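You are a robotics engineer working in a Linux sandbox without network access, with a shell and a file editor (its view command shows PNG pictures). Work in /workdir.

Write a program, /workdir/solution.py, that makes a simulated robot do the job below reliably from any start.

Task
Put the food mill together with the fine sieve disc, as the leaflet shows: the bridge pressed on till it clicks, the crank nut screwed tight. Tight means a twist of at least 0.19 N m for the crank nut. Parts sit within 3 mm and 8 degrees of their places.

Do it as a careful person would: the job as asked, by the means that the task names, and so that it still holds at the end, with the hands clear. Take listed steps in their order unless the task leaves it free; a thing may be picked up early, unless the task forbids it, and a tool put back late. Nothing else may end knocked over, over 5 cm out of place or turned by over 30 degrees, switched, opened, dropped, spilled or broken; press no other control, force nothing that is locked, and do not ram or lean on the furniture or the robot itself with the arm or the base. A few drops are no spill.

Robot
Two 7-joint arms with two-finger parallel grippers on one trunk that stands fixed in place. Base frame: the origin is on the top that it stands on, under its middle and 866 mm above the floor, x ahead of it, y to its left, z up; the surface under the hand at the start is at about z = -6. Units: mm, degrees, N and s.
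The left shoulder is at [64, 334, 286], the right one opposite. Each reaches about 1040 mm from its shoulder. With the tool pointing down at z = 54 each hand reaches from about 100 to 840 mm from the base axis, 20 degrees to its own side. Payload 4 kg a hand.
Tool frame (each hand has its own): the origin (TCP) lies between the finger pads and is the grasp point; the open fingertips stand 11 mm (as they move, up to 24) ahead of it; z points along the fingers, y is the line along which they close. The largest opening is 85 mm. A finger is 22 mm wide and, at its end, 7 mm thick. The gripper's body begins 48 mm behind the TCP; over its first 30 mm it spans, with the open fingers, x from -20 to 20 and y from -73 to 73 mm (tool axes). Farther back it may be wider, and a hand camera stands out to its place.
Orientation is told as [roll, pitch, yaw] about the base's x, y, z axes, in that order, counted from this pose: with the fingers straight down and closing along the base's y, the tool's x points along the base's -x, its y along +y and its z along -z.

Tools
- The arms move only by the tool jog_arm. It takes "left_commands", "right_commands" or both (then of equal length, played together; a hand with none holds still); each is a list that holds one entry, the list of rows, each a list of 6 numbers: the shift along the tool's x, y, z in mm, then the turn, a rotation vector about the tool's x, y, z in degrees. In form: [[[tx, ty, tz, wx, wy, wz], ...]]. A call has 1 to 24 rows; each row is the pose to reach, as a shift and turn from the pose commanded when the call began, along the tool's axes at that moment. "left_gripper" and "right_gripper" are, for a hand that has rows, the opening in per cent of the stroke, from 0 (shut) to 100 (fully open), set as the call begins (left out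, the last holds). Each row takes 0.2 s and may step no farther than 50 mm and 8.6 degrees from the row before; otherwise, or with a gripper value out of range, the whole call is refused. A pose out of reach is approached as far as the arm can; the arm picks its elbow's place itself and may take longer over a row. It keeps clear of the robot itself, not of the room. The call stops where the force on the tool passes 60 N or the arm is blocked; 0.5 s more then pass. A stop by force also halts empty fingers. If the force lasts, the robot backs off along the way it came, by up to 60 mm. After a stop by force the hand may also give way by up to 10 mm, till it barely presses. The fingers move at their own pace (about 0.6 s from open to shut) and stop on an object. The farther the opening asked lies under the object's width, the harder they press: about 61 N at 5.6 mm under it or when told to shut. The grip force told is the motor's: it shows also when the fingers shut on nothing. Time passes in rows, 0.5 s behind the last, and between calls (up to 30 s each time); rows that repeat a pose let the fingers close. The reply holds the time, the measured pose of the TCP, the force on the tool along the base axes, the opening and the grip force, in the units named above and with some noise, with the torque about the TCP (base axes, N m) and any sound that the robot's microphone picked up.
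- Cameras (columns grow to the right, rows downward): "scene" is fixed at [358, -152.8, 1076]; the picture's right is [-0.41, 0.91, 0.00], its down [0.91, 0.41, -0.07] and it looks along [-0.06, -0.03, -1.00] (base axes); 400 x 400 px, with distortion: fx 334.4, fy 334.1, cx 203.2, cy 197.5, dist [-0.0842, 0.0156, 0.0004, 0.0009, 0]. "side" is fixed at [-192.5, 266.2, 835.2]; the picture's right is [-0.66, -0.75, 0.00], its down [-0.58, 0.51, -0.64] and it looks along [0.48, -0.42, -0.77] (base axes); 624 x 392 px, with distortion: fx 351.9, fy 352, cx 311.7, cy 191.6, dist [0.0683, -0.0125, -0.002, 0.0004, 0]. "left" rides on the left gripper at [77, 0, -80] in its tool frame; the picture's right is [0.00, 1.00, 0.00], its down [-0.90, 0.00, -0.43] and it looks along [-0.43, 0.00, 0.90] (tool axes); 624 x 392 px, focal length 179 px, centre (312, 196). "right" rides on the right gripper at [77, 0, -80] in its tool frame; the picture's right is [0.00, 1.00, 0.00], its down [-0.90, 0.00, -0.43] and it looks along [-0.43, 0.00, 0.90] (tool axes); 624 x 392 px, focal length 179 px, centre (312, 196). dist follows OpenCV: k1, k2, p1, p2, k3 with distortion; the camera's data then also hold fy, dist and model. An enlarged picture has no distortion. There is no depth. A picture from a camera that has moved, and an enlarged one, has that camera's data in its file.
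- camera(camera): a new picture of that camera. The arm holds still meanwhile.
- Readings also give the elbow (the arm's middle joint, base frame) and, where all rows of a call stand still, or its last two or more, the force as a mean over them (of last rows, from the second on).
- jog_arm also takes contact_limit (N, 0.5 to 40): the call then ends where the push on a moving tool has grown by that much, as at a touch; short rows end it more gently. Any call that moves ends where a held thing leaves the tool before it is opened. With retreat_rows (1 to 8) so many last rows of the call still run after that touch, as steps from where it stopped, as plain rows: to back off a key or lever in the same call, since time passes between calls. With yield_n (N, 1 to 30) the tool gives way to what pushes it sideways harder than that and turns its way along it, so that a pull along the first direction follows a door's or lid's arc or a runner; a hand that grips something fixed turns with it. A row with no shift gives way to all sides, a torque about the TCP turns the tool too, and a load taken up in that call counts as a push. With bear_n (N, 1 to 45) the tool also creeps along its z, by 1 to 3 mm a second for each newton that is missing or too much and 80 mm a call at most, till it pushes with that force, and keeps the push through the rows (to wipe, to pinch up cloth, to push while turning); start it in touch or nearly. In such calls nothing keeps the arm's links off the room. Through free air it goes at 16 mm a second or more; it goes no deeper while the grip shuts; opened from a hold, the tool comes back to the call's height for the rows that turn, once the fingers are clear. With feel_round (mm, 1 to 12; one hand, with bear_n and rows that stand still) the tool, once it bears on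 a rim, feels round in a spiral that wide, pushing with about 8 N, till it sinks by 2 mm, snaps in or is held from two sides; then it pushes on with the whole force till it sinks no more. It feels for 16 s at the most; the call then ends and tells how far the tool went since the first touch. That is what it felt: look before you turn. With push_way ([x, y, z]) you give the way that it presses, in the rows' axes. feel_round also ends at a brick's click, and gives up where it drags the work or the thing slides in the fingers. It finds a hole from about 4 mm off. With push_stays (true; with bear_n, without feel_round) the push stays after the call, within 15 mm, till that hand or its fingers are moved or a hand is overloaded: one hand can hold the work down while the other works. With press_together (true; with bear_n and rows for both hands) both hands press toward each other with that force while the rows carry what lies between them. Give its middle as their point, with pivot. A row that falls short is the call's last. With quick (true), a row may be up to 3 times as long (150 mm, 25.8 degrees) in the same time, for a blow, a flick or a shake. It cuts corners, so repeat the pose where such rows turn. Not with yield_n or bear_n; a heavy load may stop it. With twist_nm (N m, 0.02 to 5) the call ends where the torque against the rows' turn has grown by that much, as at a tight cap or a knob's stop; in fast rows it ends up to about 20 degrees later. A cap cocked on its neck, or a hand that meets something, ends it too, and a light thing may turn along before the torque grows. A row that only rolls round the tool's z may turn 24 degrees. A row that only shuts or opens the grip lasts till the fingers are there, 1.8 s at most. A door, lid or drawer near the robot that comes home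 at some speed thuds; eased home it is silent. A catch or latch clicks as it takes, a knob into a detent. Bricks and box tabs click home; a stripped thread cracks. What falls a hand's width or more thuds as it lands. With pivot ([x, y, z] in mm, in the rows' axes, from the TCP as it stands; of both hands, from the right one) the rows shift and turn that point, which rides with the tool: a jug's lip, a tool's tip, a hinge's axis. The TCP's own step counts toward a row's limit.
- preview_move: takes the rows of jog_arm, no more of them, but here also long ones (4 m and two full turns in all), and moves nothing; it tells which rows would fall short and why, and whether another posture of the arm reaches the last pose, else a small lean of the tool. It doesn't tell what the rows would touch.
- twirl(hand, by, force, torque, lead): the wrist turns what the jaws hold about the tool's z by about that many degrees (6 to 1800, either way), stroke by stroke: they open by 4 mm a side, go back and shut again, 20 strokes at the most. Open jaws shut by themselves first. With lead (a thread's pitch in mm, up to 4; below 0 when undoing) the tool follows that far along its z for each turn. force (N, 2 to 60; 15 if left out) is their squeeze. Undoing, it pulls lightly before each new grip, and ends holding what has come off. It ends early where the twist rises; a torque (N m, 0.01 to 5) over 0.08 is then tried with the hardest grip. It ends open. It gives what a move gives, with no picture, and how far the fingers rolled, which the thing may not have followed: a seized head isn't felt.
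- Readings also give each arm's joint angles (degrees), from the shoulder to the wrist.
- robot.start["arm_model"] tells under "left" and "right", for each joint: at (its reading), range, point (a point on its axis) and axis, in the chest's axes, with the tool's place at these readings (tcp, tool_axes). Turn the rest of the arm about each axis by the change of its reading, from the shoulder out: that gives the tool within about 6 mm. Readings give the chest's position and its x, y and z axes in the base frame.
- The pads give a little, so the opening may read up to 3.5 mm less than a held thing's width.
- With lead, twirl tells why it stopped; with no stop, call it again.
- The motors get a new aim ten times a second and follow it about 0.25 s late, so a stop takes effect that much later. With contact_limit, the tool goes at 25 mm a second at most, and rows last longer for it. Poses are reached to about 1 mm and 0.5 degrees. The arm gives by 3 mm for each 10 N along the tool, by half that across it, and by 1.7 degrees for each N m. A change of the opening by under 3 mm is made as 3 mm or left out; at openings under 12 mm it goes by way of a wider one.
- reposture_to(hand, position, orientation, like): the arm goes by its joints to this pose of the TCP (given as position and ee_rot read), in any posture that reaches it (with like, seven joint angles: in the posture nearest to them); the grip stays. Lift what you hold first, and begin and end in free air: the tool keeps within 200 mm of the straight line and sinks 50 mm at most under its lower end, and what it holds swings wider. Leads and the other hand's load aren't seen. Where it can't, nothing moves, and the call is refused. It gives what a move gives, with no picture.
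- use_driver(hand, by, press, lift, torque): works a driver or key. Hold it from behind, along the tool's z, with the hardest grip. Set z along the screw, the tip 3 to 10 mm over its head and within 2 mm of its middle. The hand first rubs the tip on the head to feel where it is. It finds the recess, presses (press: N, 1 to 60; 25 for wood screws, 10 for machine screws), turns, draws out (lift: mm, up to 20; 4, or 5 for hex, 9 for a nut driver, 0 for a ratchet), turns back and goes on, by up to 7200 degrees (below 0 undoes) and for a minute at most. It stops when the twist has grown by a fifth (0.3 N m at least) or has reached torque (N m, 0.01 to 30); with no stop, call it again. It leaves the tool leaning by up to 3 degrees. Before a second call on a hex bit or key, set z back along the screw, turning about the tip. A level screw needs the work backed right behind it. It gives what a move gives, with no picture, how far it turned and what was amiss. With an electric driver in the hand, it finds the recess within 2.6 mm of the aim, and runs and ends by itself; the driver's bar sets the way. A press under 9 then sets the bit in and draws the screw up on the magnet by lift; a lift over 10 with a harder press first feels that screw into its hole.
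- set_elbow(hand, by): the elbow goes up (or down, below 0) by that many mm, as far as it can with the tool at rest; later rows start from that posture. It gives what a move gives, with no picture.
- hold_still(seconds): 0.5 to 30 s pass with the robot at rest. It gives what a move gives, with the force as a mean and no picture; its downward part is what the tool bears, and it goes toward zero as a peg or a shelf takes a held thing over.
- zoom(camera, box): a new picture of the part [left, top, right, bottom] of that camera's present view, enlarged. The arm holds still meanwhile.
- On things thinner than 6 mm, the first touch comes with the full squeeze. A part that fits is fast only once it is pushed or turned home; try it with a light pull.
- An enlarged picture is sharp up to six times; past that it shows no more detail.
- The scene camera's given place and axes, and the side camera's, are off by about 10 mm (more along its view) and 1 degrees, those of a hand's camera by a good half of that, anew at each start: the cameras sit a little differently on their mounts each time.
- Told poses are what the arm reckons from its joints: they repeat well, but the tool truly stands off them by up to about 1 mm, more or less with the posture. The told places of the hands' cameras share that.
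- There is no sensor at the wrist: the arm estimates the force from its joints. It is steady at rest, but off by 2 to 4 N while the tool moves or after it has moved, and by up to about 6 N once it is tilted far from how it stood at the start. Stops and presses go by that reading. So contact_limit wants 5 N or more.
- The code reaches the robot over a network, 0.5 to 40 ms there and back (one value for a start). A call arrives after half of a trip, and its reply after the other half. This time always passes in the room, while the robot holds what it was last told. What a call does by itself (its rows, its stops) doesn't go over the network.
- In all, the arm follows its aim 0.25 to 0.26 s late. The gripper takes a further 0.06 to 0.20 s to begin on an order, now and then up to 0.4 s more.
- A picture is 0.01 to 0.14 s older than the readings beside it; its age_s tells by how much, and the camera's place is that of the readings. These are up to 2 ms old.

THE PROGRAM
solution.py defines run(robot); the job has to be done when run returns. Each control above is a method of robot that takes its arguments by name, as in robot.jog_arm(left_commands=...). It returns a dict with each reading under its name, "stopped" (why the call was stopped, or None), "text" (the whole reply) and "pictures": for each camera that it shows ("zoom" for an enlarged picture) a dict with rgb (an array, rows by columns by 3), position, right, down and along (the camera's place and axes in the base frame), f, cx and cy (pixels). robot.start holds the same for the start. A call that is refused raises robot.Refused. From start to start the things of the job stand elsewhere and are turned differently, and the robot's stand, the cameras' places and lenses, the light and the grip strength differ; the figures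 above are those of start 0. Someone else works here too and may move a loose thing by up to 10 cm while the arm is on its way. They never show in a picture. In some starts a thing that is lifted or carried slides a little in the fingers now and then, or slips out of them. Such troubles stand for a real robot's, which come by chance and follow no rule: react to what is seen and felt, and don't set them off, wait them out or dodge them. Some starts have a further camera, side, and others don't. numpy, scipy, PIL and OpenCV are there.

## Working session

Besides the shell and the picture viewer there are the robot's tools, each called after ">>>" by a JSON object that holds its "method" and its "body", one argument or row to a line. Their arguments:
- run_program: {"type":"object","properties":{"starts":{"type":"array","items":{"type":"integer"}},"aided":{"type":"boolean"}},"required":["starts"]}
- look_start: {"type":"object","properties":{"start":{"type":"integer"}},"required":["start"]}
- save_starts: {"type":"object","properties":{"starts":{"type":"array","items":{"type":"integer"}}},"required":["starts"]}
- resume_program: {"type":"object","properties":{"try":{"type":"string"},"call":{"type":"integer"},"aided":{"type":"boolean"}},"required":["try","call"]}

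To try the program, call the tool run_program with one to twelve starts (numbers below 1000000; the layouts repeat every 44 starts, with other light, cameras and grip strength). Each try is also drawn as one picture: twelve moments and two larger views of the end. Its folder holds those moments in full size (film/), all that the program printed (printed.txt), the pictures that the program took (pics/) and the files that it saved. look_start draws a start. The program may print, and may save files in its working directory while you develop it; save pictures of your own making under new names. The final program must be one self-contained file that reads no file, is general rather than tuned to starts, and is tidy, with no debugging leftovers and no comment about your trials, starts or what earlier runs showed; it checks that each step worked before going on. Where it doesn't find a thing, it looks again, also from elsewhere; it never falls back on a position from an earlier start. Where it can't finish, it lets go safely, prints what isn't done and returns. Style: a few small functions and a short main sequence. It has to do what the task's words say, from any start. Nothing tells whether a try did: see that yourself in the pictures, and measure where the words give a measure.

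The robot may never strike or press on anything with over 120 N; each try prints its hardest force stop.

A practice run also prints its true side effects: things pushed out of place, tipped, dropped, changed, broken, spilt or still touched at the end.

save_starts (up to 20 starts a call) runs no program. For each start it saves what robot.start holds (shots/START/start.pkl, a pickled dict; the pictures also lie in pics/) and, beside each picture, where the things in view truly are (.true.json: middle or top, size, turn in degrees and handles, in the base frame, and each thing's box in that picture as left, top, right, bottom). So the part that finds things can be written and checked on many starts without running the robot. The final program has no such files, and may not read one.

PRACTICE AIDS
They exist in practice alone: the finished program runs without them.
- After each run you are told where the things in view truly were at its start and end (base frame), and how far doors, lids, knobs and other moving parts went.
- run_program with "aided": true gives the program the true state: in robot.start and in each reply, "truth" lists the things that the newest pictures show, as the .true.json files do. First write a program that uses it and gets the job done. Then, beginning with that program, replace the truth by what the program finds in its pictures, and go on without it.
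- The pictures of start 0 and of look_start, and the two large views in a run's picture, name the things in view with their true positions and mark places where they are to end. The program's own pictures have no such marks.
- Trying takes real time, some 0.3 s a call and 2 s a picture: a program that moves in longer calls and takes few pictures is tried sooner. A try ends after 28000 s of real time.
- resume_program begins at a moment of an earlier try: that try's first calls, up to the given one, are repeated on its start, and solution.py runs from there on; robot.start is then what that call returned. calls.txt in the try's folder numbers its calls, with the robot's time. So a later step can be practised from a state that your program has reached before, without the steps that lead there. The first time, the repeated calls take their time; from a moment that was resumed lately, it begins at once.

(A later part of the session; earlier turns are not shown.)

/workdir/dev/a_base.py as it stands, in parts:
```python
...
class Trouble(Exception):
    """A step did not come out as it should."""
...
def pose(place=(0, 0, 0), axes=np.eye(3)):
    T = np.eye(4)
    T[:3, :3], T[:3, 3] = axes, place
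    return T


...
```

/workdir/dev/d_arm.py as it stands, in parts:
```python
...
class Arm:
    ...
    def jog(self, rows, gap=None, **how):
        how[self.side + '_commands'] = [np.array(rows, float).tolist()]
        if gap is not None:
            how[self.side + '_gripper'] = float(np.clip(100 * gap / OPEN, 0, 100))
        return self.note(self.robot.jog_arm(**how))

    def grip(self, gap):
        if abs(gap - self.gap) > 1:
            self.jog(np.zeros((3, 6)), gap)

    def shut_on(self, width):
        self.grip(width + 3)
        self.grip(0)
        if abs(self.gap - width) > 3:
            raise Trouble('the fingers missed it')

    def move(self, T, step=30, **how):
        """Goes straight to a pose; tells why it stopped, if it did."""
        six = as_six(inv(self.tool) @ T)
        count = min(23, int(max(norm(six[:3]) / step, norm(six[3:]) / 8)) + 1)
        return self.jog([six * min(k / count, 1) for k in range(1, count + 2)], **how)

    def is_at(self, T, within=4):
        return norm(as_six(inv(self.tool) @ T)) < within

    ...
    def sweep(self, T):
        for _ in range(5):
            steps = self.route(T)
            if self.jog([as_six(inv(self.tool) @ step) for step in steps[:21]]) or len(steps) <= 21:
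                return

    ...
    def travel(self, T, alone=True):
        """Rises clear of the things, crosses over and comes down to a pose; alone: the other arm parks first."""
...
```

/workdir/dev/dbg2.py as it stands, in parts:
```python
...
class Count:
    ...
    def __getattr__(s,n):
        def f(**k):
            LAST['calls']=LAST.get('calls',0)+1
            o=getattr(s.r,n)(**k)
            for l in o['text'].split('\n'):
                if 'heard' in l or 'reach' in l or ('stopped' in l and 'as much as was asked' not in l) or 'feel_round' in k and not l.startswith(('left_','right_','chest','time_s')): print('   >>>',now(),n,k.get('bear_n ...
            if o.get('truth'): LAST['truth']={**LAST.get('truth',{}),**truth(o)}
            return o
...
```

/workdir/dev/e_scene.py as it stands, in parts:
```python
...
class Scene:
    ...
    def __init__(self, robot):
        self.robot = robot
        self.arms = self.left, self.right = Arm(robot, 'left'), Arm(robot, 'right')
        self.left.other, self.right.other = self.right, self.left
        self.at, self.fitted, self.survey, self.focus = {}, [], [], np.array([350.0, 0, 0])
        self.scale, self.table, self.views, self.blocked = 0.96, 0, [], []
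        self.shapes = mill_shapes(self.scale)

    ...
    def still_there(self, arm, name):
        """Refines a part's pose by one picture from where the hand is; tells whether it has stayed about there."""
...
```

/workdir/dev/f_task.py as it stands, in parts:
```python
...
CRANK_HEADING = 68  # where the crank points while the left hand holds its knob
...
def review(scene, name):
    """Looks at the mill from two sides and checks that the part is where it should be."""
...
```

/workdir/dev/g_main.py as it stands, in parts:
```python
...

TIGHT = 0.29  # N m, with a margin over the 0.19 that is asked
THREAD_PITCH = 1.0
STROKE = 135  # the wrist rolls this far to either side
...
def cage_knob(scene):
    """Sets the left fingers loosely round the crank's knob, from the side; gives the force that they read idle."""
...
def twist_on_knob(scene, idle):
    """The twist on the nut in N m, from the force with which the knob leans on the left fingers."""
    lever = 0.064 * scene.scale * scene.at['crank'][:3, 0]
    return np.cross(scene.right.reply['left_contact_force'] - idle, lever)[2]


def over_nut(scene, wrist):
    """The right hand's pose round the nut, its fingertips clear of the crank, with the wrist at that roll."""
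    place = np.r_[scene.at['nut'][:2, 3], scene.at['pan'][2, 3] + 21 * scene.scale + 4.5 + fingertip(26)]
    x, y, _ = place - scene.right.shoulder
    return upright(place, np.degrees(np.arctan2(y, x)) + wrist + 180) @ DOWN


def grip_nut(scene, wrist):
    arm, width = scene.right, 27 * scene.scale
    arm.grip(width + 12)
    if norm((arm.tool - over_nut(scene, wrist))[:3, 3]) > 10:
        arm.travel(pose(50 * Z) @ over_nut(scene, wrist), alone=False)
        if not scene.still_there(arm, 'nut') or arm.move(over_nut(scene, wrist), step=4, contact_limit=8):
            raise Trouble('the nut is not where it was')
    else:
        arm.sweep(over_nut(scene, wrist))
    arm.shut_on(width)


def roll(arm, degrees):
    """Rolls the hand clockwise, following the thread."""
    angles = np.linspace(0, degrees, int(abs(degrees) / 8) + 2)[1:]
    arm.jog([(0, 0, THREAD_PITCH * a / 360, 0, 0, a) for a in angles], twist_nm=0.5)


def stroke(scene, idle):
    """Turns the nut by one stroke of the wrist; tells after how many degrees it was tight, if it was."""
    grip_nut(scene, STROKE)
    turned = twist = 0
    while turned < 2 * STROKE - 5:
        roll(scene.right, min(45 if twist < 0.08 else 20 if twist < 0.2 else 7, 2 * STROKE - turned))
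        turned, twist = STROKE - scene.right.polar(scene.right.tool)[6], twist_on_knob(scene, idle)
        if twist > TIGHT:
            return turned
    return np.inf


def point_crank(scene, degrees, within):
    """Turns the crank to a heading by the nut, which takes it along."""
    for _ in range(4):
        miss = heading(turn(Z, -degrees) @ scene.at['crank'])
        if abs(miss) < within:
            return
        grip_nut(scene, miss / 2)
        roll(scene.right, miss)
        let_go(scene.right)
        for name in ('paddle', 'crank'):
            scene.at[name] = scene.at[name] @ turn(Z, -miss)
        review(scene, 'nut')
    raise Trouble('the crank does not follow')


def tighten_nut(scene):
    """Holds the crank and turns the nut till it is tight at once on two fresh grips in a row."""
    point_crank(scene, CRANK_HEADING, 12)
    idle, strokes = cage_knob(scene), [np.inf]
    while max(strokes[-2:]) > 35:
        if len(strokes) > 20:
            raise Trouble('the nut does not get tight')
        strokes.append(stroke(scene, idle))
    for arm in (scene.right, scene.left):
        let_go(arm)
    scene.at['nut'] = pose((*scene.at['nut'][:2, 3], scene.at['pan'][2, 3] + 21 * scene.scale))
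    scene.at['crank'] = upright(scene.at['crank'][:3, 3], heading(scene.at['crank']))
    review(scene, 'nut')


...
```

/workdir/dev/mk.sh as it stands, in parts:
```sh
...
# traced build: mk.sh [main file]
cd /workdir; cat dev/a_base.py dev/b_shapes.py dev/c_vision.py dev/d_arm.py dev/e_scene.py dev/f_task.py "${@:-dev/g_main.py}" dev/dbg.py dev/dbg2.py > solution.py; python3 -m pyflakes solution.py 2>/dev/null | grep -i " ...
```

```bash
cd /workdir; python3 - <<'E'
import re
p='dev/g_main.py'; s=open(p).read()
s=s.replace('''TIGHT = 0.29  # N m, with a margin over the 0.19 that is asked
''','''SNUG, TIGHT = 0.08, 0.28  # N m; tight has a margin over the 0.19 that is asked
''')
s=s.replace('''    arm.jog([(0, 0, THREAD_PITCH * a / 360, 0, 0, a) for a in angles], twist_nm=0.5)
''','''    arm.jog([(0, 0, THREAD_PITCH * a / 360, 0, 0, a) for a in angles])
''')
a=s.index('def stroke('); b=s.index('def point_crank')
s=s[:a]+'''def stroke(scene, idle, most):
    """Turns the nut by one stroke of the wrist, in small steps once it is snug; tells whether it took that twist."""
    grip_nut(scene, STROKE)
    turned = 0
    while turned < 2 * STROKE:
        step = min(6 if scene.past_snug else 30, 2 * STROKE - turned)
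        roll(scene.right, step)
        turned, twist = turned + step, twist_on_knob(scene, idle)
        if twist > SNUG:
            scene.past_snug += step
        elif turned > 60:
            scene.past_snug = 0
        if twist > most:
            roll(scene.right, -8)
            return True
    return False


'''+s[b:]
a=s.index('def tighten_nut('); b=s.index('    for arm in (scene.right, scene.left):')
s=s[:a]+'''def tighten_nut(scene):
    """Holds the crank and turns the nut tight; if that comes too soon after snug it may only bind, and is tried harder."""
    review(scene, 'nut')
    point_crank(scene, CRANK_HEADING, 12)
    idle = cage_knob(scene)
    for extra in (0, 0, 0.03, 0.06, 0.09):
        if not any(stroke(scene, idle, TIGHT + extra) for _ in range(12)):
            raise Trouble('the nut does not get tight')
        if scene.past_snug > 160:
            break
'''+s[b:]
a=s.index('def grip_nut('); b=s.index('def roll(')
s=s[:a]+'''def grip_nut(scene, wrist):
    arm, width = scene.right, 27 * scene.scale
    arm.grip(width + 12)
    if norm((arm.tool - over_nut(scene, wrist))[:3, 3]) > 10:
        arm.travel(pose(50 * Z) @ over_nut(scene, wrist), alone=False)
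        if not scene.still_there(arm, 'nut'):
            raise Trouble('the nut is not where it was')
    else:
        arm.sweep(over_nut(scene, wrist))
    if not arm.is_at(over_nut(scene, wrist), 1) and arm.move(over_nut(scene, wrist), step=4, contact_limit=8):
        raise Trouble('something is in the way of the fingers')
    arm.shut_on(width)


'''+s[b:]
open(p,'w').write(s)
p='dev/e_scene.py'; s=open(p).read()
s=s.replace("self.scale, self.table, self.views, self.blocked = 0.96, 0, [], []","self.scale, self.table, self.views, self.blocked, self.past_snug = 0.96, 0, [], [], 0")
open(p,'w').write(s)
p='dev/dbg2.py'; s=open(p).read()
s=s.replace("""            o=getattr(s.r,n)(**k)
""","""            o=getattr(s.r,n)(**k)
            with open('log.txt','a') as f: print('#%d'%LAST['calls'],n,{a:((len(b[0]),np.round(b[0][-1],1).tolist()) if 'commands' in a else b) for a,b in k.items()},'|',' | '.join(l for l in o['text'].split('\\n') if not l.startswith(('chest',)) and 'elbow' not in l),file=f)
""")
open(p,'w').write(s)
E
cat > dev/build.sh <<'E'
#!/bin/bash
cd /workdir; cat dev/a_base.py dev/b_shapes.py dev/c_vision.py dev/d_arm.py dev/e_scene.py dev/f_task.py dev/g_main.py > solution.py; python3 -c "import ast;ast.parse(open('solution.py').read())"; wc solution.py
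E
bash dev/mk.sh; python3 tmp/l.py | cut -c1-250 | head -12
```

```text
0 s0.962 pan(346,-70,47|-81,0) dis(168,180,21|-136,0) pad(335,-265,48|-50,21) bri(470,-335,20|-80,0) cra(391,-415,36|-80,0) nut(261,-474,13|109,0) L [455 -67 397] R [ 421 -420  377]
1 s0.947 pan(271,53,53|-89,0) dis(249,243,27|-155,0) pad(281,-116,52|10,21) bri(431,-198,24|-86,0) cra(348,-265,40|-86,0) nut(224,-256,18|-97,0) L [367  85 355] R [ 474 -265  347]
2 s0.986 pan(319,1,53|-83,0) dis(151,210,25|109,13) pad(314,-216,60|-62,0) bri(450,-262,24|-82,0) cra(371,-338,40|-82,0) nut(218,-376,4|14,0) L [537  83 343] R [ 422 -342  315]
3 s0.942 pan(291,185,52|-95,0) dis(211,405,27|-102,0) pad(321,-14,53|-93,21) bri(394,-93,26|-91,0) cra(308,-155,41|-91,0) nut(197,-97,18|12,0) L [403 220 296] R [366 -88 361]
4 s0.990 pan(279,198,54|-95,0) dis(199,395,26|-114,0) pad(299,-4,52|168,21) bri(364,-81,23|-92,0) cra(269,-141,39|-92,0) nut(107,-181,5|-177,0) L [391 240 382] R [371 -59 314]
5 s0.952 pan(359,98,52|-107,0) dis(296,370,26|109,0) pad(271,-75,59|-85,0) bri(372,-166,24|-105,0) cra(275,-202,40|-105,0) nut(131,-112,5|-2,0) L [361 103 364] R [ 430 -160  306]
6 s0.957 pan(319,-48,48|-87,0) dis(163,151,22|133,0) pad(343,-256,47|78,21) bri(426,-293,19|-85,0) cra(343,-361,35|-85,0) nut(218,-303,12|-113,0) L [457 -44 398] R [ 424 -460  314]
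7 s0.947 pan(374,115,51|-88,0) dis(231,338,25|-49,0) pad(348,-119,51|167,21) bri(435,-152,24|-92,0) cra(347,-214,39|-92,0) nut(207,-93,10|-101,90) L [359 111 388] R [ 433 -150  325]
8 s0.952 pan(364,182,44|-93,0) dis(236,374,18|37,0) pad(313,-12,50|-74,0) bri(429,-85,16|-94,0) cra(341,-143,31|-94,0) nut(268,-98,9|138,0) L [317 203 388] R [372 -55 322]
9 s0.933 pan(297,150,44|-85,0) dis(231,415,18|165,0) pad(336,-69,44|38,21) bri(434,-100,18|-86,0) cra(351,-168,33|-86,0) nut(149,-120,-2|-177,0) L [407 212 314] R [ 447 -102  293]
10 s0.986 pan(369,111,54|-102,0) dis(321,310,26|-34,0) pad(280,-81,61|-82,0) bri(397,-173,25|-102,0) cra(293,-216,41|-102,0) nut(118,-215,6|-64,0) L [359 111 399] R [ 406 -215  372]
11 s0.976 pan(354,116,51|-101,0) dis(301,301,24|84,0) pad(271,-67,57|-84,0) bri(373,-161,22|-104,0) cra(275,-202,38|-104,0) nut(165,-133,15|-121,0) L [421 183 339] R [ 403 -220  372]
```

```bash
cd /workdir; ls runs | tail -3; grep -n "past_snug" solution.py | head; tail -5 solution.py
```

```text
022_start0
023_start0
024_start0
593:        self.scale, self.table, self.views, self.blocked, self.past_snug = 0.96, 0, [], [], 0
1028:        step = min(6 if scene.past_snug else 30, 2 * STROKE - turned)
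1032:            scene.past_snug += step
1034:            scene.past_snug = 0
1064:        if scene.past_snug > 160:
Trouble.__init__=_tr
if 'run' in G_:
    _run=run
    def run(robot):
        t0=time.process_time(); _run(Count(robot)); print('cpu %.0f'%(time.process_time()-t0))
```

>>> {"method": "run_program", "body": {
  "starts": [44,48,51,57]
}}

```text
start 44: the program crashed; ended at 648 s after 346 calls; force stops 0; side effects: spinner was pushed out of place; citrus press was pushed out of place; fm crank is still touched; fm nut is still touched; picture: runs/025_start44/film.png
truly, at the start (base frame, mm): food mill pan middle [346.0, -70.0, 47.0], turned -81.0 degrees; fine sieve disc middle [168.0, 180.0, 21.0], turned -136.0 degrees; mill paddle middle [335.0, -268.0, 48.0], turned -51.0 degrees; mill crank middle [391.0, -414.0, 36.0], turned -80.0 degrees; mill bridge middle [470.0, -335.0, 20.0], turned -80.0 degrees; crank nut middle [261.0, -474.0, 13.0], turned 109.0 degrees; nutcracker lever middle [655.0, 117.0, 189.0], turned to -0.0 degrees (shut 0.0, open 62.0); food mill leaflet middle [619.0, -178.0, 126.0], turned -81.0 degrees; hazelnut cup middle [376.0, -571.0, 31.0], turned -111.0 degrees; nutcracker middle [626.0, 112.0, 28.0], turned -81.0 degrees; food mill right board middle [384.0, -351.0, 15.0], turned -80.0 degrees; citrus press lever middle [623.0, 365.0, 319.0], turned to -0.0 degrees (shut 0.0, open 65.0); oat cup middle [402.0, -729.0, 31.0], turned -111.0 degrees; muesli bowl middle [592.0, -663.0, 22.0], turned 99.0 degrees
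truly, at the end (base frame, mm): food mill pan middle [347.0, -68.0, 47.0], turned -81.0 degrees; fine sieve disc middle [391.0, -61.0, 36.0], turned -33.0 degrees; mill paddle middle [397.0, -52.0, 72.0], turned -31.0 degrees; mill crank middle [404.0, -35.0, 123.0], turned 64.0 degrees; mill bridge middle [391.0, -62.0, 94.0], turned -82.0 degrees; crank nut middle [390.0, -63.0, 122.0], turned -156.0 degrees; food mill leaflet middle [619.0, -178.0, 126.0], turned -81.0 degrees; food mill left board middle [277.0, 179.0, 0.0], turned -81.0 degrees; nutcracker lever middle [655.0, 117.0, 189.0], turned to -0.0 degrees (shut 0.0, open 62.0); nutcracker middle [626.0, 112.0, 28.0], turned -81.0 degrees; coarse sieve disc middle [327.0, 243.0, 21.0], turned -81.0 degrees; food mill right board middle [384.0, -351.0, 15.0], turned -80.0 degrees; juice glass middle [212.0, 359.0, 37.0], turned 99.0 degrees
truly, parts that move: nutcracker lever turns from 0 (shut) to 62 (open) degrees: -0 at the start, -0 to -0 on the way, -0 at the end; citrus press lever turns from 0 (shut) to 65 (open) degrees: -0 at the start, -0 to -0 on the way, -0 at the end; spinner basket turns from 0 (shut) to 360 (open) degrees: 0.6 at the start, 0.6 to 0.6 on the way, 0.6 at the end; salad spinner crank turns from 0 (shut) to 360 (open) degrees: 0.2 at the start, 0.2 to 0.2 on the way, 0.2 at the end; spinner lid turns from 0 (shut) to 100 (open) degrees: -0 at the start, -0 to -0 on the way, -0 at the end
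-81.2 d [-0.1 -0.1  0.3  0.1  0.   0. ]
   >>> [  556 #302] jog_arm 8 right joints allow a turn about the tool's z of: [200.0, -280.0]
   >>> [  556 #302] jog_arm 8 the right tool went since the first touch: [-3.8, -0.9, -3.2]
[  574 #302] lowered -0.7 off [-3.  -0.4 -0.7 -0.4  0.   0.1] F [2.2 2.  6.9]
   fit [  588 #312] review pan 0.91 [389.5 -62.2  89.9] up[-0.1 -0.1] h-81.3 d [-1.1  0.4 -0.4 -0.   0.  -0.1]
   fit [  588 #312] review crank 0.71 [388.2 -62.8 101.8] up[6.7 2.1] h67.0 d [-1.3  1.2  0.5  0.8  0.1 -2. ]
   fit [  588 #312] review nut 0.73 [390.  -62.5 116.4] up[ 0.7 -0.8] h7.0 d [-0.5  0.3  0.3  0.9  0.7 -1.9]
[  588 #312] STEP put on the crank nut True
   fit [  600 #319] review pan 0.90 [389.5 -62.5  89.6] up[-0.1 -0.1] h-81.1 d [ 0.3  0.  -0.3 -0.   0.   0.2]
   fit [  600 #319] review crank 0.75 [389.8 -63.3 101. ] up[6.3 2.2] h67.7 d [ 0.5 -1.5 -0.3 -0.5 -0.1  0.6]
   fit [  600 #319] review nut 0.70 [390.3 -63.1 115.9] up[0.5 0.9] h4.2 d [ 0.1 -0.3 -0.2 -1.8 -0.1 -2.9]
[  619 #329] caged 24.1 lean 65 [  0.9  52.8 -10.6 101.5 -60.9  67.1 -30. ] [ 1.82 -2.1   3.46]
   fit [  629 #334] still_there nut 0.82 [390.3 -62.4 115.9] up[0.5 0.8] h2.8 d [ 0.1  0.7  0.   0.1 -0.1 -1.4]
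[  636 #337] grip_nut 26.1 [391.  -62.2 137.4] [-1.8  0.1  1.7] 146.0
Traceback (most recent call last):
  File "solution.py", line 1213, in run
    t0=time.process_time(); _run(Count(robot)); print('cpu %.0f'%(time.process_time()-t0))
                            ~~~~^^^^^^^^^^^^^^
  File "solution.py", line 1099, in run
    while to_do and attempt(scene, *to_do[0]):
                    ~~~~~~~^^^^^^^^^^^^^^^^^^
  File "solution.py", line 1161, in g
    r=f(*a,**k)
  File "solution.py", line 1088, in attempt
    step(scene)
    ~~~~^^^^^^^
  File "solution.py", line 1062, in tighten_nut
    if not any(stroke(scene, idle, TIGHT + extra) for _ in range(12)):
           ~~~^^^^^^^^^^^^^^^^^^^^^^^^^^^^^^^^^^^^^^^^^^^^^^^^^^^^^^^
  File "solution.py", line 1062, in <genexpr>
    if not any(stroke(scene, idle, TIGHT + extra) for _ in range(12)):
               ~~~~~~^^^^^^^^^^^^^^^^^^^^^^^^^^^^
  File "solution.py", line 1162, in g
    if after: after(r,*a,**k)
              ~~~~~^^^^^^^^^^
TypeError: <lambda>() takes 3 positional arguments but 4 were given

start 48: the program ran to its end; ended at 536 s after 284 calls; force stops 0; side effects: none; picture: runs/025_start48/film.png
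truly, at the start (base frame, mm): food mill pan middle [279.0, 198.0, 54.0], turned -95.0 degrees; fine sieve disc middle [198.0, 395.0, 26.0], turned -114.0 degrees; mill paddle middle [300.0, -11.0, 52.0], turned 161.0 degrees; mill crank middle [269.0, -141.0, 39.0], turned -92.0 degrees; mill bridge middle [364.0, -81.0, 23.0], turned -92.0 degrees; crank nut middle [107.0, -181.0, 5.0], turned -177.0 degrees; nutcracker lever middle [635.0, 336.0, 210.0], turned to -0.0 degrees (shut 0.0, open 62.0); citrus press lever middle [652.0, 586.0, 339.0], turned to -0.0 degrees (shut 0.0, open 65.0); coarse sieve disc middle [357.0, 519.0, 26.0], turned -92.0 degrees; food mill leaflet middle [549.0, 49.0, 131.0], turned -93.0 degrees; food mill left board middle [297.0, 466.0, 4.0], turned -92.0 degrees; nutcracker middle [603.0, 338.0, 36.0], turned -92.0 degrees; food mill right board middle [276.0, -77.0, 18.0], turned -92.0 degrees; nut mill crank middle [662.0, -75.0, 95.0], turned to 0.0 degrees (shut 0.0, open 360.0); hazelnut cup middle [220.0, -282.0, 36.0], turned -122.0 degrees; citrus press middle [611.0, 587.0, 98.0], turned -92.0 degrees
truly, at the end (base frame, mm): food mill pan middle [279.0, 198.0, 54.0], turned -95.0 degrees; fine sieve disc middle [198.0, 395.0, 26.0], turned -114.0 degrees; mill paddle middle [300.0, -11.0, 52.0], turned 161.0 degrees; mill crank middle [269.0, -141.0, 39.0], turned -92.0 degrees; mill bridge middle [364.0, -81.0, 23.0], turned -92.0 degrees; crank nut middle [107.0, -181.0, 5.0], turned -177.0 degrees; citrus press lever middle [652.0, 586.0, 339.0], turned to -0.0 degrees (shut 0.0, open 65.0); coarse sieve disc middle [357.0, 519.0, 26.0], turned -92.0 degrees; juice glass middle [245.0, 662.0, 41.0], turned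 88.0 degrees; oat cup middle [214.0, -442.0, 36.0], turned -122.0 degrees; food mill left board middle [297.0, 466.0, 4.0], turned -92.0 degrees; muesli bowl middle [413.0, -416.0, 24.0], turned 88.0 degrees; nutcracker lever middle [635.0, 336.0, 210.0], turned to -0.0 degrees (shut 0.0, open 62.0); hazelnut cup middle [220.0, -282.0, 36.0], turned -122.0 degrees
truly, parts that move: nutcracker lever turns from 0 (shut) to 62 (open) degrees: -0 at the start, -0 to -0 on the way, -0 at the end; citrus press lever turns from 0 (shut) to 65 (open) degrees: -0 at the start, -0 to -0 on the way, -0 at the end; nut mill crank turns from 0 (shut) to 360 (open) degrees: 0 at the start, 0 to 0 on the way, 0 at the end; oat flaker crank turns from 0 (shut) to 360 (open) degrees: 0 at the start, 0 to 0 on the way, 0 at the end
1  94.3] up[-0. -0.] h-94.6 d [ -7.2   1.9 -10.6  -0.   -0.    0.5]
[  106 #60] calibrate right True scale 0.992 table -2.1 mount [ 2.52 -1.88  0.7   0.34 -0.16 -0.07] [324.  195.7  97.3] up[-0. -0.] h-95.2 [1. 1. 1.]
   fit [  134 #73] calibrate pan 0.65 [324.2 194.6  98.5] up[ 0. -0.] h-95.4 d [ 1.1  0.3  1.2 -0.   0.  -0.1]
[  134 #73] calibrate left True scale 0.987 table -1.7 mount [ -5.86  -0.6  -16.54  -0.51   0.05   0.69] [324.3 194.8  97.3] up[ 0. -0.] h-95.2 [0.99 1.   0.99]
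[  134 #73] STEP find the pan True
[  134 #73] sightings disc 10 45 []
[  195 #107] sightings disc 10 180 []
[  195 #107] TROUBLE the fine sieve disc is nowhere to be seen ['_run_code', '<module>', 'run', 'run', 'attempt', 'put_on', 'find']
put in the fine sieve disc: the fine sieve disc is nowhere to be seen
[  195 #107] sightings disc 10 45 []
[  261 #142] sightings disc 10 180 []
[  261 #142] TROUBLE the fine sieve disc is nowhere to be seen ['_run_code', '<module>', 'run', 'run', 'attempt', 'put_on', 'find']
put in the fine sieve disc: the fine sieve disc is nowhere to be seen
[  261 #142] sightings disc 10 45 []
[  331 #177] sightings disc 10 180 []
[  331 #177] TROUBLE the fine sieve disc is nowhere to be seen ['_run_code', '<module>', 'run', 'run', 'attempt', 'put_on', 'find']
put in the fine sieve disc: the fine sieve disc is nowhere to be seen
[  331 #177] sightings disc 10 45 []
[  395 #212] sightings disc 10 180 []
[  395 #212] TROUBLE the fine sieve disc is nowhere to be seen ['_run_code', '<module>', 'run', 'run', 'attempt', 'put_on', 'find']
put in the fine sieve disc: the fine sieve disc is nowhere to be seen
[  395 #212] sightings disc 10 45 []
[  459 #247] sightings disc 10 180 []
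[  459 #247] TROUBLE the fine sieve disc is nowhere to be seen ['_run_code', '<module>', 'run', 'run', 'attempt', 'put_on', 'find']
put in the fine sieve disc: the fine sieve disc is nowhere to be seen
[  459 #247] sightings disc 10 45 []
[  524 #282] sightings disc 10 180 []
[  524 #282] TROUBLE the fine sieve disc is nowhere to be seen ['_run_code', '<module>', 'run', 'run', 'attempt', 'put_on', 'find']
put in the fine sieve disc: the fine sieve disc is nowhere to be seen
[  524 #282] STEP put in the fine sieve disc False
[  536 #284] STEP take the hands away True
Not done: put in the fine sieve disc; put in the paddle; put on the bridge; press the bridge till it clicks; put on the crank; put on the crank nut; screw the crank nut tight; turn the crank away from the handle
cpu 124

start 51: the program ran to its end; ended at 505 s after 282 calls; force stops 0; side effects: none; picture: runs/025_start51/film.png
truly, at the start (base frame, mm): food mill pan middle [374.0, 115.0, 51.0], turned -88.0 degrees; fine sieve disc middle [231.0, 338.0, 25.0], turned -49.0 degrees; mill paddle middle [350.0, -121.0, 51.0], turned 172.0 degrees; mill crank middle [347.0, -214.0, 39.0], turned -92.0 degrees; mill bridge middle [435.0, -152.0, 24.0], turned -92.0 degrees; crank nut middle [203.0, -102.0, 10.0], turned -85.0 degrees; food mill leaflet middle [619.0, -49.0, 130.0], turned -94.0 degrees; food mill right board middle [353.0, -150.0, 19.0], turned -92.0 degrees; hazelnut cup middle [299.0, -355.0, 35.0], turned -122.0 degrees; muesli bowl middle [493.0, -487.0, 26.0], turned 88.0 degrees; nutcracker lever middle [713.0, 266.0, 224.0], turned to -0.0 degrees (shut 0.0, open 62.0); oat flaker crank middle [727.0, -524.0, 95.0], turned to 0.0 degrees (shut 0.0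, open 360.0); oat cup middle [294.0, -515.0, 35.0], turned -122.0 degrees
truly, at the end (base frame, mm): food mill pan middle [374.0, 115.0, 51.0], turned -88.0 degrees; fine sieve disc middle [231.0, 338.0, 25.0], turned -49.0 degrees; mill paddle middle [350.0, -121.0, 51.0], turned 172.0 degrees; mill crank middle [347.0, -214.0, 39.0], turned -92.0 degrees; mill bridge middle [435.0, -152.0, 24.0], turned -92.0 degrees; crank nut middle [203.0, -102.0, 10.0], turned -85.0 degrees; juice glass middle [317.0, 589.0, 43.0], turned 88.0 degrees; oat cup middle [294.0, -515.0, 35.0], turned -122.0 degrees; coarse sieve disc middle [423.0, 445.0, 25.0], turned -96.0 degrees; hazelnut cup middle [299.0, -355.0, 35.0], turned -122.0 degrees; food mill left board middle [355.0, 398.0, 4.0], turned -96.0 degrees; muesli bowl middle [493.0, -487.0, 26.0], turned 88.0 degrees; citrus press lever middle [721.0, 516.0, 326.0], turned to -0.0 degrees (shut 0.0, open 65.0)
truly, parts that move: nutcracker lever turns from 0 (shut) to 62 (open) degrees: -0 at the start, -0 to -0 on the way, -0 at the end; oat flaker crank turns from 0 (shut) to 360 (open) degrees: 0 at the start, 0 to 0 on the way, 0 at the end; citrus press lever turns from 0 (shut) to 65 (open) degrees: -0 at the start, -0 to -0 on the way, -0 at the end
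8.2 118.1  91.8] up[ 0. -0.] h-87.3 d [-1.  -0.5  3.5 -0.   0.   0.7]
[   96 #59] calibrate right True scale 0.946 table -2.2 mount [1.08 0.48 8.81 0.32 0.6  0.28] [417.4 117.4  92.6] up[ 0. -0.] h-87.6 [0.99 0.97 1.  ]
   fit [  124 #72] calibrate pan 0.62 [417.7 116.   93.8] up[-0.  -0.1] h-87.6 d [ 1.4  0.3  1.2  0.   0.  -0.1]
[  124 #72] calibrate left True scale 0.952 table -4.6 mount [-8.82 -6.41  9.15  0.05  0.31 -0.07] [418.8 115.8  90.8] up[-0.  -0.1] h-87.7 [1.   1.   0.96]
[  124 #72] STEP find the pan True
[  124 #72] sightings disc 10 45 []
[  179 #105] sightings disc 10 180 []
[  179 #105] TROUBLE the fine sieve disc is nowhere to be seen ['_run_code', '<module>', 'run', 'run', 'attempt', 'put_on', 'find']
put in the fine sieve disc: the fine sieve disc is nowhere to be seen
[  179 #105] sightings disc 10 45 []
[  241 #140] sightings disc 10 180 []
[  241 #140] TROUBLE the fine sieve disc is nowhere to be seen ['_run_code', '<module>', 'run', 'run', 'attempt', 'put_on', 'find']
put in the fine sieve disc: the fine sieve disc is nowhere to be seen
[  241 #140] sightings disc 10 45 []
[  306 #175] sightings disc 10 180 []
[  306 #175] TROUBLE the fine sieve disc is nowhere to be seen ['_run_code', '<module>', 'run', 'run', 'attempt', 'put_on', 'find']
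put in the fine sieve disc: the fine sieve disc is nowhere to be seen
[  306 #175] sightings disc 10 45 []
[  369 #210] sightings disc 10 180 []
[  369 #210] TROUBLE the fine sieve disc is nowhere to be seen ['_run_code', '<module>', 'run', 'run', 'attempt', 'put_on', 'find']
put in the fine sieve disc: the fine sieve disc is nowhere to be seen
[  369 #210] sightings disc 10 45 []
[  432 #245] sightings disc 10 180 []
[  432 #245] TROUBLE the fine sieve disc is nowhere to be seen ['_run_code', '<module>', 'run', 'run', 'attempt', 'put_on', 'find']
put in the fine sieve disc: the fine sieve disc is nowhere to be seen
[  432 #245] sightings disc 10 45 []
[  493 #280] sightings disc 10 180 []
[  493 #280] TROUBLE the fine sieve disc is nowhere to be seen ['_run_code', '<module>', 'run', 'run', 'attempt', 'put_on', 'find']
put in the fine sieve disc: the fine sieve disc is nowhere to be seen
[  493 #280] STEP put in the fine sieve disc False
[  505 #282] STEP take the hands away True
Not done: put in the fine sieve disc; put in the paddle; put on the bridge; press the bridge till it clicks; put on the crank; put on the crank nut; screw the crank nut tight; turn the crank away from the handle
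cpu 119

start 57: the program ran to its end; ended at 512 s after 282 calls; force stops 0; side effects: none; picture: runs/025_start57/film.png
truly, at the start (base frame, mm): food mill pan middle [335.0, 159.0, 54.0], turned -92.0 degrees; fine sieve disc middle [239.0, 364.0, 26.0], turned 28.0 degrees; mill paddle middle [279.0, -12.0, 53.0], turned -64.0 degrees; mill crank middle [320.0, -172.0, 41.0], turned -90.0 degrees; mill bridge middle [409.0, -114.0, 25.0], turned -90.0 degrees; crank nut middle [243.0, -130.0, 18.0], turned 162.0 degrees; nutcracker lever middle [663.0, 314.0, 202.0], turned to -0.0 degrees (shut 0.0, open 62.0); food mill leaflet middle [592.0, -6.0, 131.0], turned -88.0 degrees; food mill right board middle [325.0, -114.0, 19.0], turned -90.0 degrees; food mill left board middle [333.0, 434.0, 4.0], turned -89.0 degrees; nutcracker middle [632.0, 314.0, 35.0], turned -90.0 degrees; coarse sieve disc middle [392.0, 487.0, 26.0], turned -89.0 degrees; hazelnut cup middle [277.0, -321.0, 36.0], turned -120.0 degrees; citrus press lever middle [670.0, 564.0, 332.0], turned to -0.0 degrees (shut 0.0, open 65.0)
truly, at the end (base frame, mm): food mill pan middle [335.0, 159.0, 54.0], turned -92.0 degrees; fine sieve disc middle [239.0, 364.0, 26.0], turned 28.0 degrees; mill paddle middle [279.0, -12.0, 53.0], turned -64.0 degrees; mill crank middle [320.0, -172.0, 41.0], turned -90.0 degrees; mill bridge middle [409.0, -114.0, 25.0], turned -90.0 degrees; crank nut middle [243.0, -130.0, 18.0], turned 162.0 degrees; oat cup middle [278.0, -481.0, 36.0], turned -120.0 degrees; juice glass middle [262.0, 622.0, 38.0], turned 90.0 degrees; coarse sieve disc middle [392.0, 487.0, 26.0], turned -89.0 degrees; citrus press lever middle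 [670.0, 564.0, 332.0], turned to -0.0 degrees (shut 0.0, open 65.0); food mill left board middle [333.0, 434.0, 4.0], turned -89.0 degrees; muesli bowl middle [476.0, -447.0, 24.0], turned 90.0 degrees; hazelnut cup middle [277.0, -321.0, 36.0], turned -120.0 degrees
truly, parts that move: nutcracker lever turns from 0 (shut) to 62 (open) degrees: -0 at the start, -0 to -0 on the way, -0 at the end; citrus press lever turns from 0 (shut) to 65 (open) degrees: -0 at the start, -0 to -0 on the way, -0 at the end; oat flaker crank turns from 0 (shut) to 360 (open) degrees: 0 at the start, 0 to 0 on the way, 0 at the end
102.6] up[-0.  -0.1] h-91.6 d [ 3.6 -2.5 -6.5  0.   0.   0.3]
[  100 #59] calibrate right True scale 1.002 table -3.0 mount [-0.3   4.    3.86  0.67  0.03  0.18] [380.3 157.1  97.5] up[-0.  -0.1] h-91.9 [0.94 0.97 0.98]
   fit [  129 #72] calibrate pan 0.51 [379.9 157.2 101.5] up[-0.  -0.1] h-91.8 d [-0.2 -0.4  4.   0.   0.   0.1]
[  129 #72] calibrate left True scale 0.994 table -0.4 mount [-6.74  2.39 -3.1  -0.08  0.11 -0.04] [379.9 157.5  99.3] up[-0.  -0.1] h-91.9 [1.   0.9  0.97]
[  129 #72] STEP find the pan True
[  129 #72] sightings disc 10 45 []
[  185 #105] sightings disc 10 180 []
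[  185 #105] TROUBLE the fine sieve disc is nowhere to be seen ['_run_code', '<module>', 'run', 'run', 'attempt', 'put_on', 'find']
put in the fine sieve disc: the fine sieve disc is nowhere to be seen
[  185 #105] sightings disc 10 45 []
[  246 #140] sightings disc 10 180 []
[  246 #140] TROUBLE the fine sieve disc is nowhere to be seen ['_run_code', '<module>', 'run', 'run', 'attempt', 'put_on', 'find']
put in the fine sieve disc: the fine sieve disc is nowhere to be seen
[  246 #140] sightings disc 10 45 []
[  310 #175] sightings disc 10 180 []
[  310 #175] TROUBLE the fine sieve disc is nowhere to be seen ['_run_code', '<module>', 'run', 'run', 'attempt', 'put_on', 'find']
put in the fine sieve disc: the fine sieve disc is nowhere to be seen
[  310 #175] sightings disc 10 45 []
[  372 #210] sightings disc 10 180 []
[  372 #210] TROUBLE the fine sieve disc is nowhere to be seen ['_run_code', '<module>', 'run', 'run', 'attempt', 'put_on', 'find']
put in the fine sieve disc: the fine sieve disc is nowhere to be seen
[  372 #210] sightings disc 10 45 []
[  435 #245] sightings disc 10 180 []
[  435 #245] TROUBLE the fine sieve disc is nowhere to be seen ['_run_code', '<module>', 'run', 'run', 'attempt', 'put_on', 'find']
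put in the fine sieve disc: the fine sieve disc is nowhere to be seen
[  435 #245] sightings disc 10 45 []
[  500 #280] sightings disc 10 180 []
[  500 #280] TROUBLE the fine sieve disc is nowhere to be seen ['_run_code', '<module>', 'run', 'run', 'attempt', 'put_on', 'find']
put in the fine sieve disc: the fine sieve disc is nowhere to be seen
[  500 #280] STEP put in the fine sieve disc False
[  512 #282] STEP take the hands away True
Not done: put in the fine sieve disc; put in the paddle; put on the bridge; press the bridge till it clicks; put on the crank; put on the crank nut; screw the crank nut tight; turn the crank away from the handle
cpu 125
```

```bash
cd /workdir; grep -v "check_load\|still_there pan" runs/025_start44/printed.txt | cut -c1-170 | sed -n '3,200p' | grep -v "^  File\|^    " | head -70; cat dev/off.py dev/mont.py
```

```text
[   98 #59] calibrate right True scale 0.964 table -7.0 mount [-1.86  2.64  7.58  0.66  0.14  0.25] [389.6 -63.4  89.7] up[-0.   0.1] h-81.1 [1.   0.99 0.96]
   fit [  127 #72] calibrate pan 0.62 [389.7 -63.1  92.6] up[-0.1  0. ] h-81.0 d [-0.2  0.2  2.9  0.   0.   0.1]
[  127 #72] calibrate left True scale 0.963 table -7.0 mount [-4.71  2.76  0.03  0.05 -0.38  0.19] [389.5 -63.4  89.7] up[-0.1  0. ] h-81.2 [0.98 0.99 0.93]
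[  127 #72] STEP find the pan True
[  127 #72] sightings disc 10 45 [[168, 180, 6]]
   fit [  149 #79] measure disc 0.89 [168.2 180.5   5.3] up[0.1 0. ] h-54.0 d [ 0.   0.  -0.  -0.   0.   3.2]
[  149 #79] measure disc True [np.int64(367), np.int64(363)]
[  149 #79] plan disc True ('right', array([ 0. ,  0. , 28.8]), 'lean 0/0', '[389.5 -63.4  20.3] up[0. 0.] h53.8')
   fit [  164 #86] still_there disc 0.93 [167.6 180.5   5.7] up[0.2 0. ] h-54.4 d [-0.3 -0.5  0.4 -0.1  0.1 -0.4]
[  173 #91] picked disc 20.8 of 21.2 slid [-0.1 -0.2 -0.1  0.3 -0.2  1. ]
[  196 #106] lowered -0.2 off [ 0.3 -0.2 -0.2  0.1  0.1 -0.3] F [-0.2  0.4  0.3]
   fit [  212 #117] review pan 0.88 [389.3 -63.4  89.7] up[-0.2 -0. ] h-81.1 d [-0.6 -0.  -0.6  0.  -0.   0.1]
   fit [  212 #117] review disc 0.80 [390.3 -63.6  19.8] up[-0.6  0.2] h53.9 d [ 0.7 -0.4 -1.2 -0.6 -0.1  0. ]
[  212 #117] STEP put in the fine sieve disc True
[  212 #117] sightings paddle 10 45 [[338, -282, 13], [172, 180, 7], [305, 281, 25]]
   fit [  235 #124] measure paddle 0.90 [ 338.6 -281.3   11.8] up[-18.5   9.2] h-50.7 d [ 0.  0.  0. -0. -0. -0.]
[  235 #124] measure paddle True
[  235 #124] plan paddle True ('right', array([ 2.5,  4.3, 57. ]), 'lean 13/15', '[389.3 -63.4  35.8] up[0. 0.] h-22.0')
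   fit [  241 #128] still_there paddle 0.84 [ 338.1 -281.6   12. ] up[-18.6   9.2] h-50.7 d [ 0.  -0.5  0.4 -0.  -0.1 -0. ]
[  250 #133] picked paddle 14.5 of 14.5 slid [ 0.4  1.1  0.9  0.3  0.1 -0.3]
   >>> [  250 #134] jog_arm  stopped in row 4 (right hand): the held thing left the tool; the commanded pose is now the measured one
[  252 #134] TROUBLE it slipped out of the fingers ['insert', 'hover', 'travel', 'rise', 'move', 'jog', '_n', 'note']
put in the paddle: it slipped out of the fingers
   fit [  267 #144] measure paddle 0.84 [ 318.9 -275.4   11.6] up[-16.9  12. ] h-62.5 d [-0.7 -0.1 -4.9  3.2 -5.9 -2.5]
[  267 #144] measure paddle True
[  267 #144] plan paddle True ('right', array([ 2.5,  4.3, 57. ]), 'lean 12/15', '[389.3 -63.4  35.8] up[0. 0.] h-22.0')
   fit [  275 #148] still_there paddle 0.84 [ 318.4 -275.2   11.8] up[-16.9  11.9] h-60.9 d [-0.3 -0.3  0.3  0.   0.   1.5]
[  284 #153] picked paddle 14.5 of 14.5 slid [-0.1 -0.1  1.6 -0.4  0.1 -0.3]
[  304 #166] lowered -0.2 off [-0.1 -0.1 -0.2 -0.1 -0.1  0.1] F [-1.2  0.1  4.3]
   fit [  318 #176] review pan 0.85 [389.5 -63.4  89.6] up[-0.2 -0.1] h-81.1 d [-0.1  0.3 -0.8 -0.  -0.  -0.1]
   fit [  318 #176] review paddle 0.79 [389.7 -63.3  35.4] up[-0.2 -0.3] h-21.5 d [ 0.3  0.4 -1.   0.3 -0.1  0.3]
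[  318 #176] STEP put in the paddle True
[  318 #176] sightings bridge 10 45 [[471, -334, 16], [347, -77, -13]]
   fit [  342 #183] measure bridge 0.97 [ 470.7 -334.9   15.4] up[-0.2 -0.2] h100.4 d [-0.   0.   0.   0.3 -0.  -0. ]
[  342 #183] measure bridge True
[  342 #183] plan bridge True ('right', array([ 0., -0., 19.]), 'lean 0/0', '[389.5 -63.4  89.6] up[0. 0.] h98.9')
   fit [  351 #188] still_there bridge 0.99 [ 470.9 -335.3   15.7] up[-0.2 -0.1] h100.3 d [-0.4 -0.1  0.3  0.   0.  -0. ]
[  360 #193] picked bridge 24.8 of 25.0 slid [-0.   0.   0.3 -0.   0.2  0.1]
[  379 #207] lowered 2.3 off [-0.2 -0.1  2.3  0.2 -0.3 -0. ] F [-0.6 -0.2  2.5]
   fit [  394 #218] review pan 0.93 [389.3 -63.4  89.6] up[-0.2 -0.1] h-81.2 d [-0.2  0.3 -0.6  0.   0.  -0. ]
   fit [  394 #218] review paddle 0.75 [389.5 -63.2  35.5] up[-0.2 -0.3] h-21.7 d [-0.1  0.1  0.1  0.   0.  -0. ]
   fit [  394 #218] review bridge 0.94 [389.3 -63.6  90.3] up[ 0.7 -0.1] h98.7 d [ 0.  -0.2  0.2  0.7 -0.2 -0.2]
[  394 #218] STEP put on the bridge True
   >>> [  415 #228] jog_arm 45 heard: snap
[  420 #230] STEP press the bridge till it clicks True
[  420 #230] sightings crank 10 45 [[385, -383, 15], [315, -79, 27], [277, -75, 20]]
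   fit [  446 #238] measure crank 0.75 [ 385.7 -383.7   13.9] up[-0.4 -0.5] h-79.5 d [-0.4  0.1  0.9  0.2  0.6 -0. ]
[  446 #238] measure crank True
[  446 #238] plan crank True ('right', array([ 0. , -0. , 24.4]), 'lean 1/0', '[389.3 -63.4  99.5] up[0. 0.] h68.5')
   fit [  457 #243] still_there crank 0.94 [ 385.1 -383.5   14.2] up[-0.2 -0.5] h-79.5 d [-0.3 -0.5  0.3 -0.1  0.1  0. ]
[  466 #248] picked crank 23.1 of 23.1 slid [ 0.5 -0.   0.1 -0.3 -0.2 -0.2]
[  488 #263] lowered 0.2 off [ 0.4 -0.1  0.2  0.1  0.1 -0. ] F [-1.4 -1.  -0.2]
   fit [  501 #273] review pan 0.94 [389.6 -63.1  89.6] up[-0. -0.] h-81.2 d [-0.4  0.3 -0.4 -0.   0.  -0. ]
   fit [  501 #273] review crank 0.81 [389.9 -62.9 100.8] up[6.  2.4] h69.1 d [ 1.  -0.3  1.2  4.7  4.4  0.6]
[  501 #273] STEP put on the crank True
[  501 #273] sightings nut 10 45 [[260, -475, 0], [318, -265, 0], [579, -148, 0], [389, -570, 0]]
   fit [  517 #280] measure nut 0.69 [ 262.4 -473.7    4.7] up[-3.9  0.6] h-2.3 d [-0.1 -0.8 -0.2 -3.5  0.4 -2.8]
[  517 #280] measure nut True [0.8, 1.04]
[  517 #280] plan nut True ('right', array([ 4.7, -1.3, 28.2]), 'lean 11/15', '[391.  -62.4 115.4] up[0. 0.] h8.8')
   fit [  531 #284] still_there nut 0.70 [ 261.7 -473.6    4.9] up[-3.8  0.5] h-0.1 d [-0.6  0.1  0.2  0.1  0.1  2.2]
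[  540 #289] picked nut 26.4 of 26.0 slid [-1.8  0.3  1.1  0.2  4.2 -2.9]
   >>> [  556 #302] jog_arm 8 right joints allow a turn about the tool's z of: [200.0, -280.0]
   >>> [  556 #302] jog_arm 8 the right tool went since the first touch: [-3.8, -0.9, -3.2]
[  574 #302] lowered -0.7 off [-3.  -0.4 -0.7 -0.4  0.   0.1] F [2.2 2.  6.9]
   fit [  588 #312] review pan 0.91 [389.5 -62.2  89.9] up[-0.1 -0.1] h-81.3 d [-1.1  0.4 -0.4 -0.   0.  -0.1]
   fit [  588 #312] review crank 0.71 [388.2 -62.8 101.8] up[6.7 2.1] h67.0 d [-1.3  1.2  0.5  0.8  0.1 -2. ]
   fit [  588 #312] review nut 0.73 [390.  -62.5 116.4] up[ 0.7 -0.8] h7.0 d [-0.5  0.3  0.3  0.9  0.7 -1.9]
[  588 #312] STEP put on the crank nut True
   fit [  600 #319] review pan 0.90 [389.5 -62.5  89.6] up[-0.1 -0.1] h-81.1 d [ 0.3  0.  -0.3 -0.   0.   0.2]
   fit [  600 #319] review crank 0.75 [389.8 -63.3 101. ] up[6.3 2.2] h67.7 d [ 0.5 -1.5 -0.3 -0.5 -0.1  0.6]
"""offline harness"""
import sys,json,glob,os,pickle
sys.path.insert(0,'/workdir/dev')
from mont import mont
for _f in ('a_base','b_shapes','c_vision','d_arm','dbg'): exec(open(f'/workdir/dev/{_f}.py').read())
class FakeRobot:
    def __init__(s,st): s.start=pickle.load(open(f'/workdir/shots/{st}/start.pkl','rb'))
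def pic(f):
    j=json.load(open(f[:-4]+'.json')); j['rgb']=cv2.imread(f)[...,::-1].copy(); return j
def true(st):
    d={}
    for f in glob.glob(f'/workdir/shots/{st}/pics/*.true.json'):
        j=json.load(open(f))
        for t in j.get('things',j.get('truth')): d[t['name']]=t
    return d
FULL={'pan':('food mill pan',(0,-44.7,-44.1)),'disc':('fine sieve disc',(0,0,16)),'paddle':('mill paddle',(0,12.3,37)),'bridge':('mill bridge',(0,0,4)),'crank':('mill crank',(32,0,22.4)),'nut':('crank nut',(0,0,7))}
def trueposes(st):
    t=true(st);s=t['food mill pan']['size'][0]/208
    return s,{n:pose(t[f]['centre'])@turn(Z,t[f]['yaw'])@pose(-s*np.array(c)) for n,(f,c) in FULL.items()}
#!/usr/bin/env python3
"""mont.py out cols files... : montage"""
import sys,cv2,numpy as np,os
def mont(ims,cols,size=(624,392),labels=None):
    out=[]
    for k,i in enumerate(ims):
        s=min(size[0]/i.shape[1],size[1]/i.shape[0]); j=cv2.resize(i,None,fx=s,fy=s,interpolation=cv2.INTER_AREA) if abs(s-1)>1e-3 else i
        c=np.zeros((size[1],size[0],3),np.uint8); j=j[:size[1],:size[0]]; c[:j.shape[0],:j.shape[1]]=j
        if labels: cv2.putText(c,labels[k],(3,14),0,0.45,(0,255,255),1,cv2.LINE_AA)
        out.append(c)
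    while len(out)%cols: out.append(out[0]*0)
    return np.vstack([np.hstack(out[i:i+cols]) for i in range(0,len(out),cols)])
if __name__=='__main__':
    ims=[cv2.imread(f) for f in sys.argv[3:]]
    if os.environ.get('FLIP'): ims=[i[::-1,::-1].copy() for i in ims]
    sc=float(os.environ.get('SC',1))
    cv2.imwrite(sys.argv[1],mont(ims,int(sys.argv[2]),(int(624*sc),int(392*sc)),[os.path.basename(f)[:-4] for f in sys.argv[3:]]))
```

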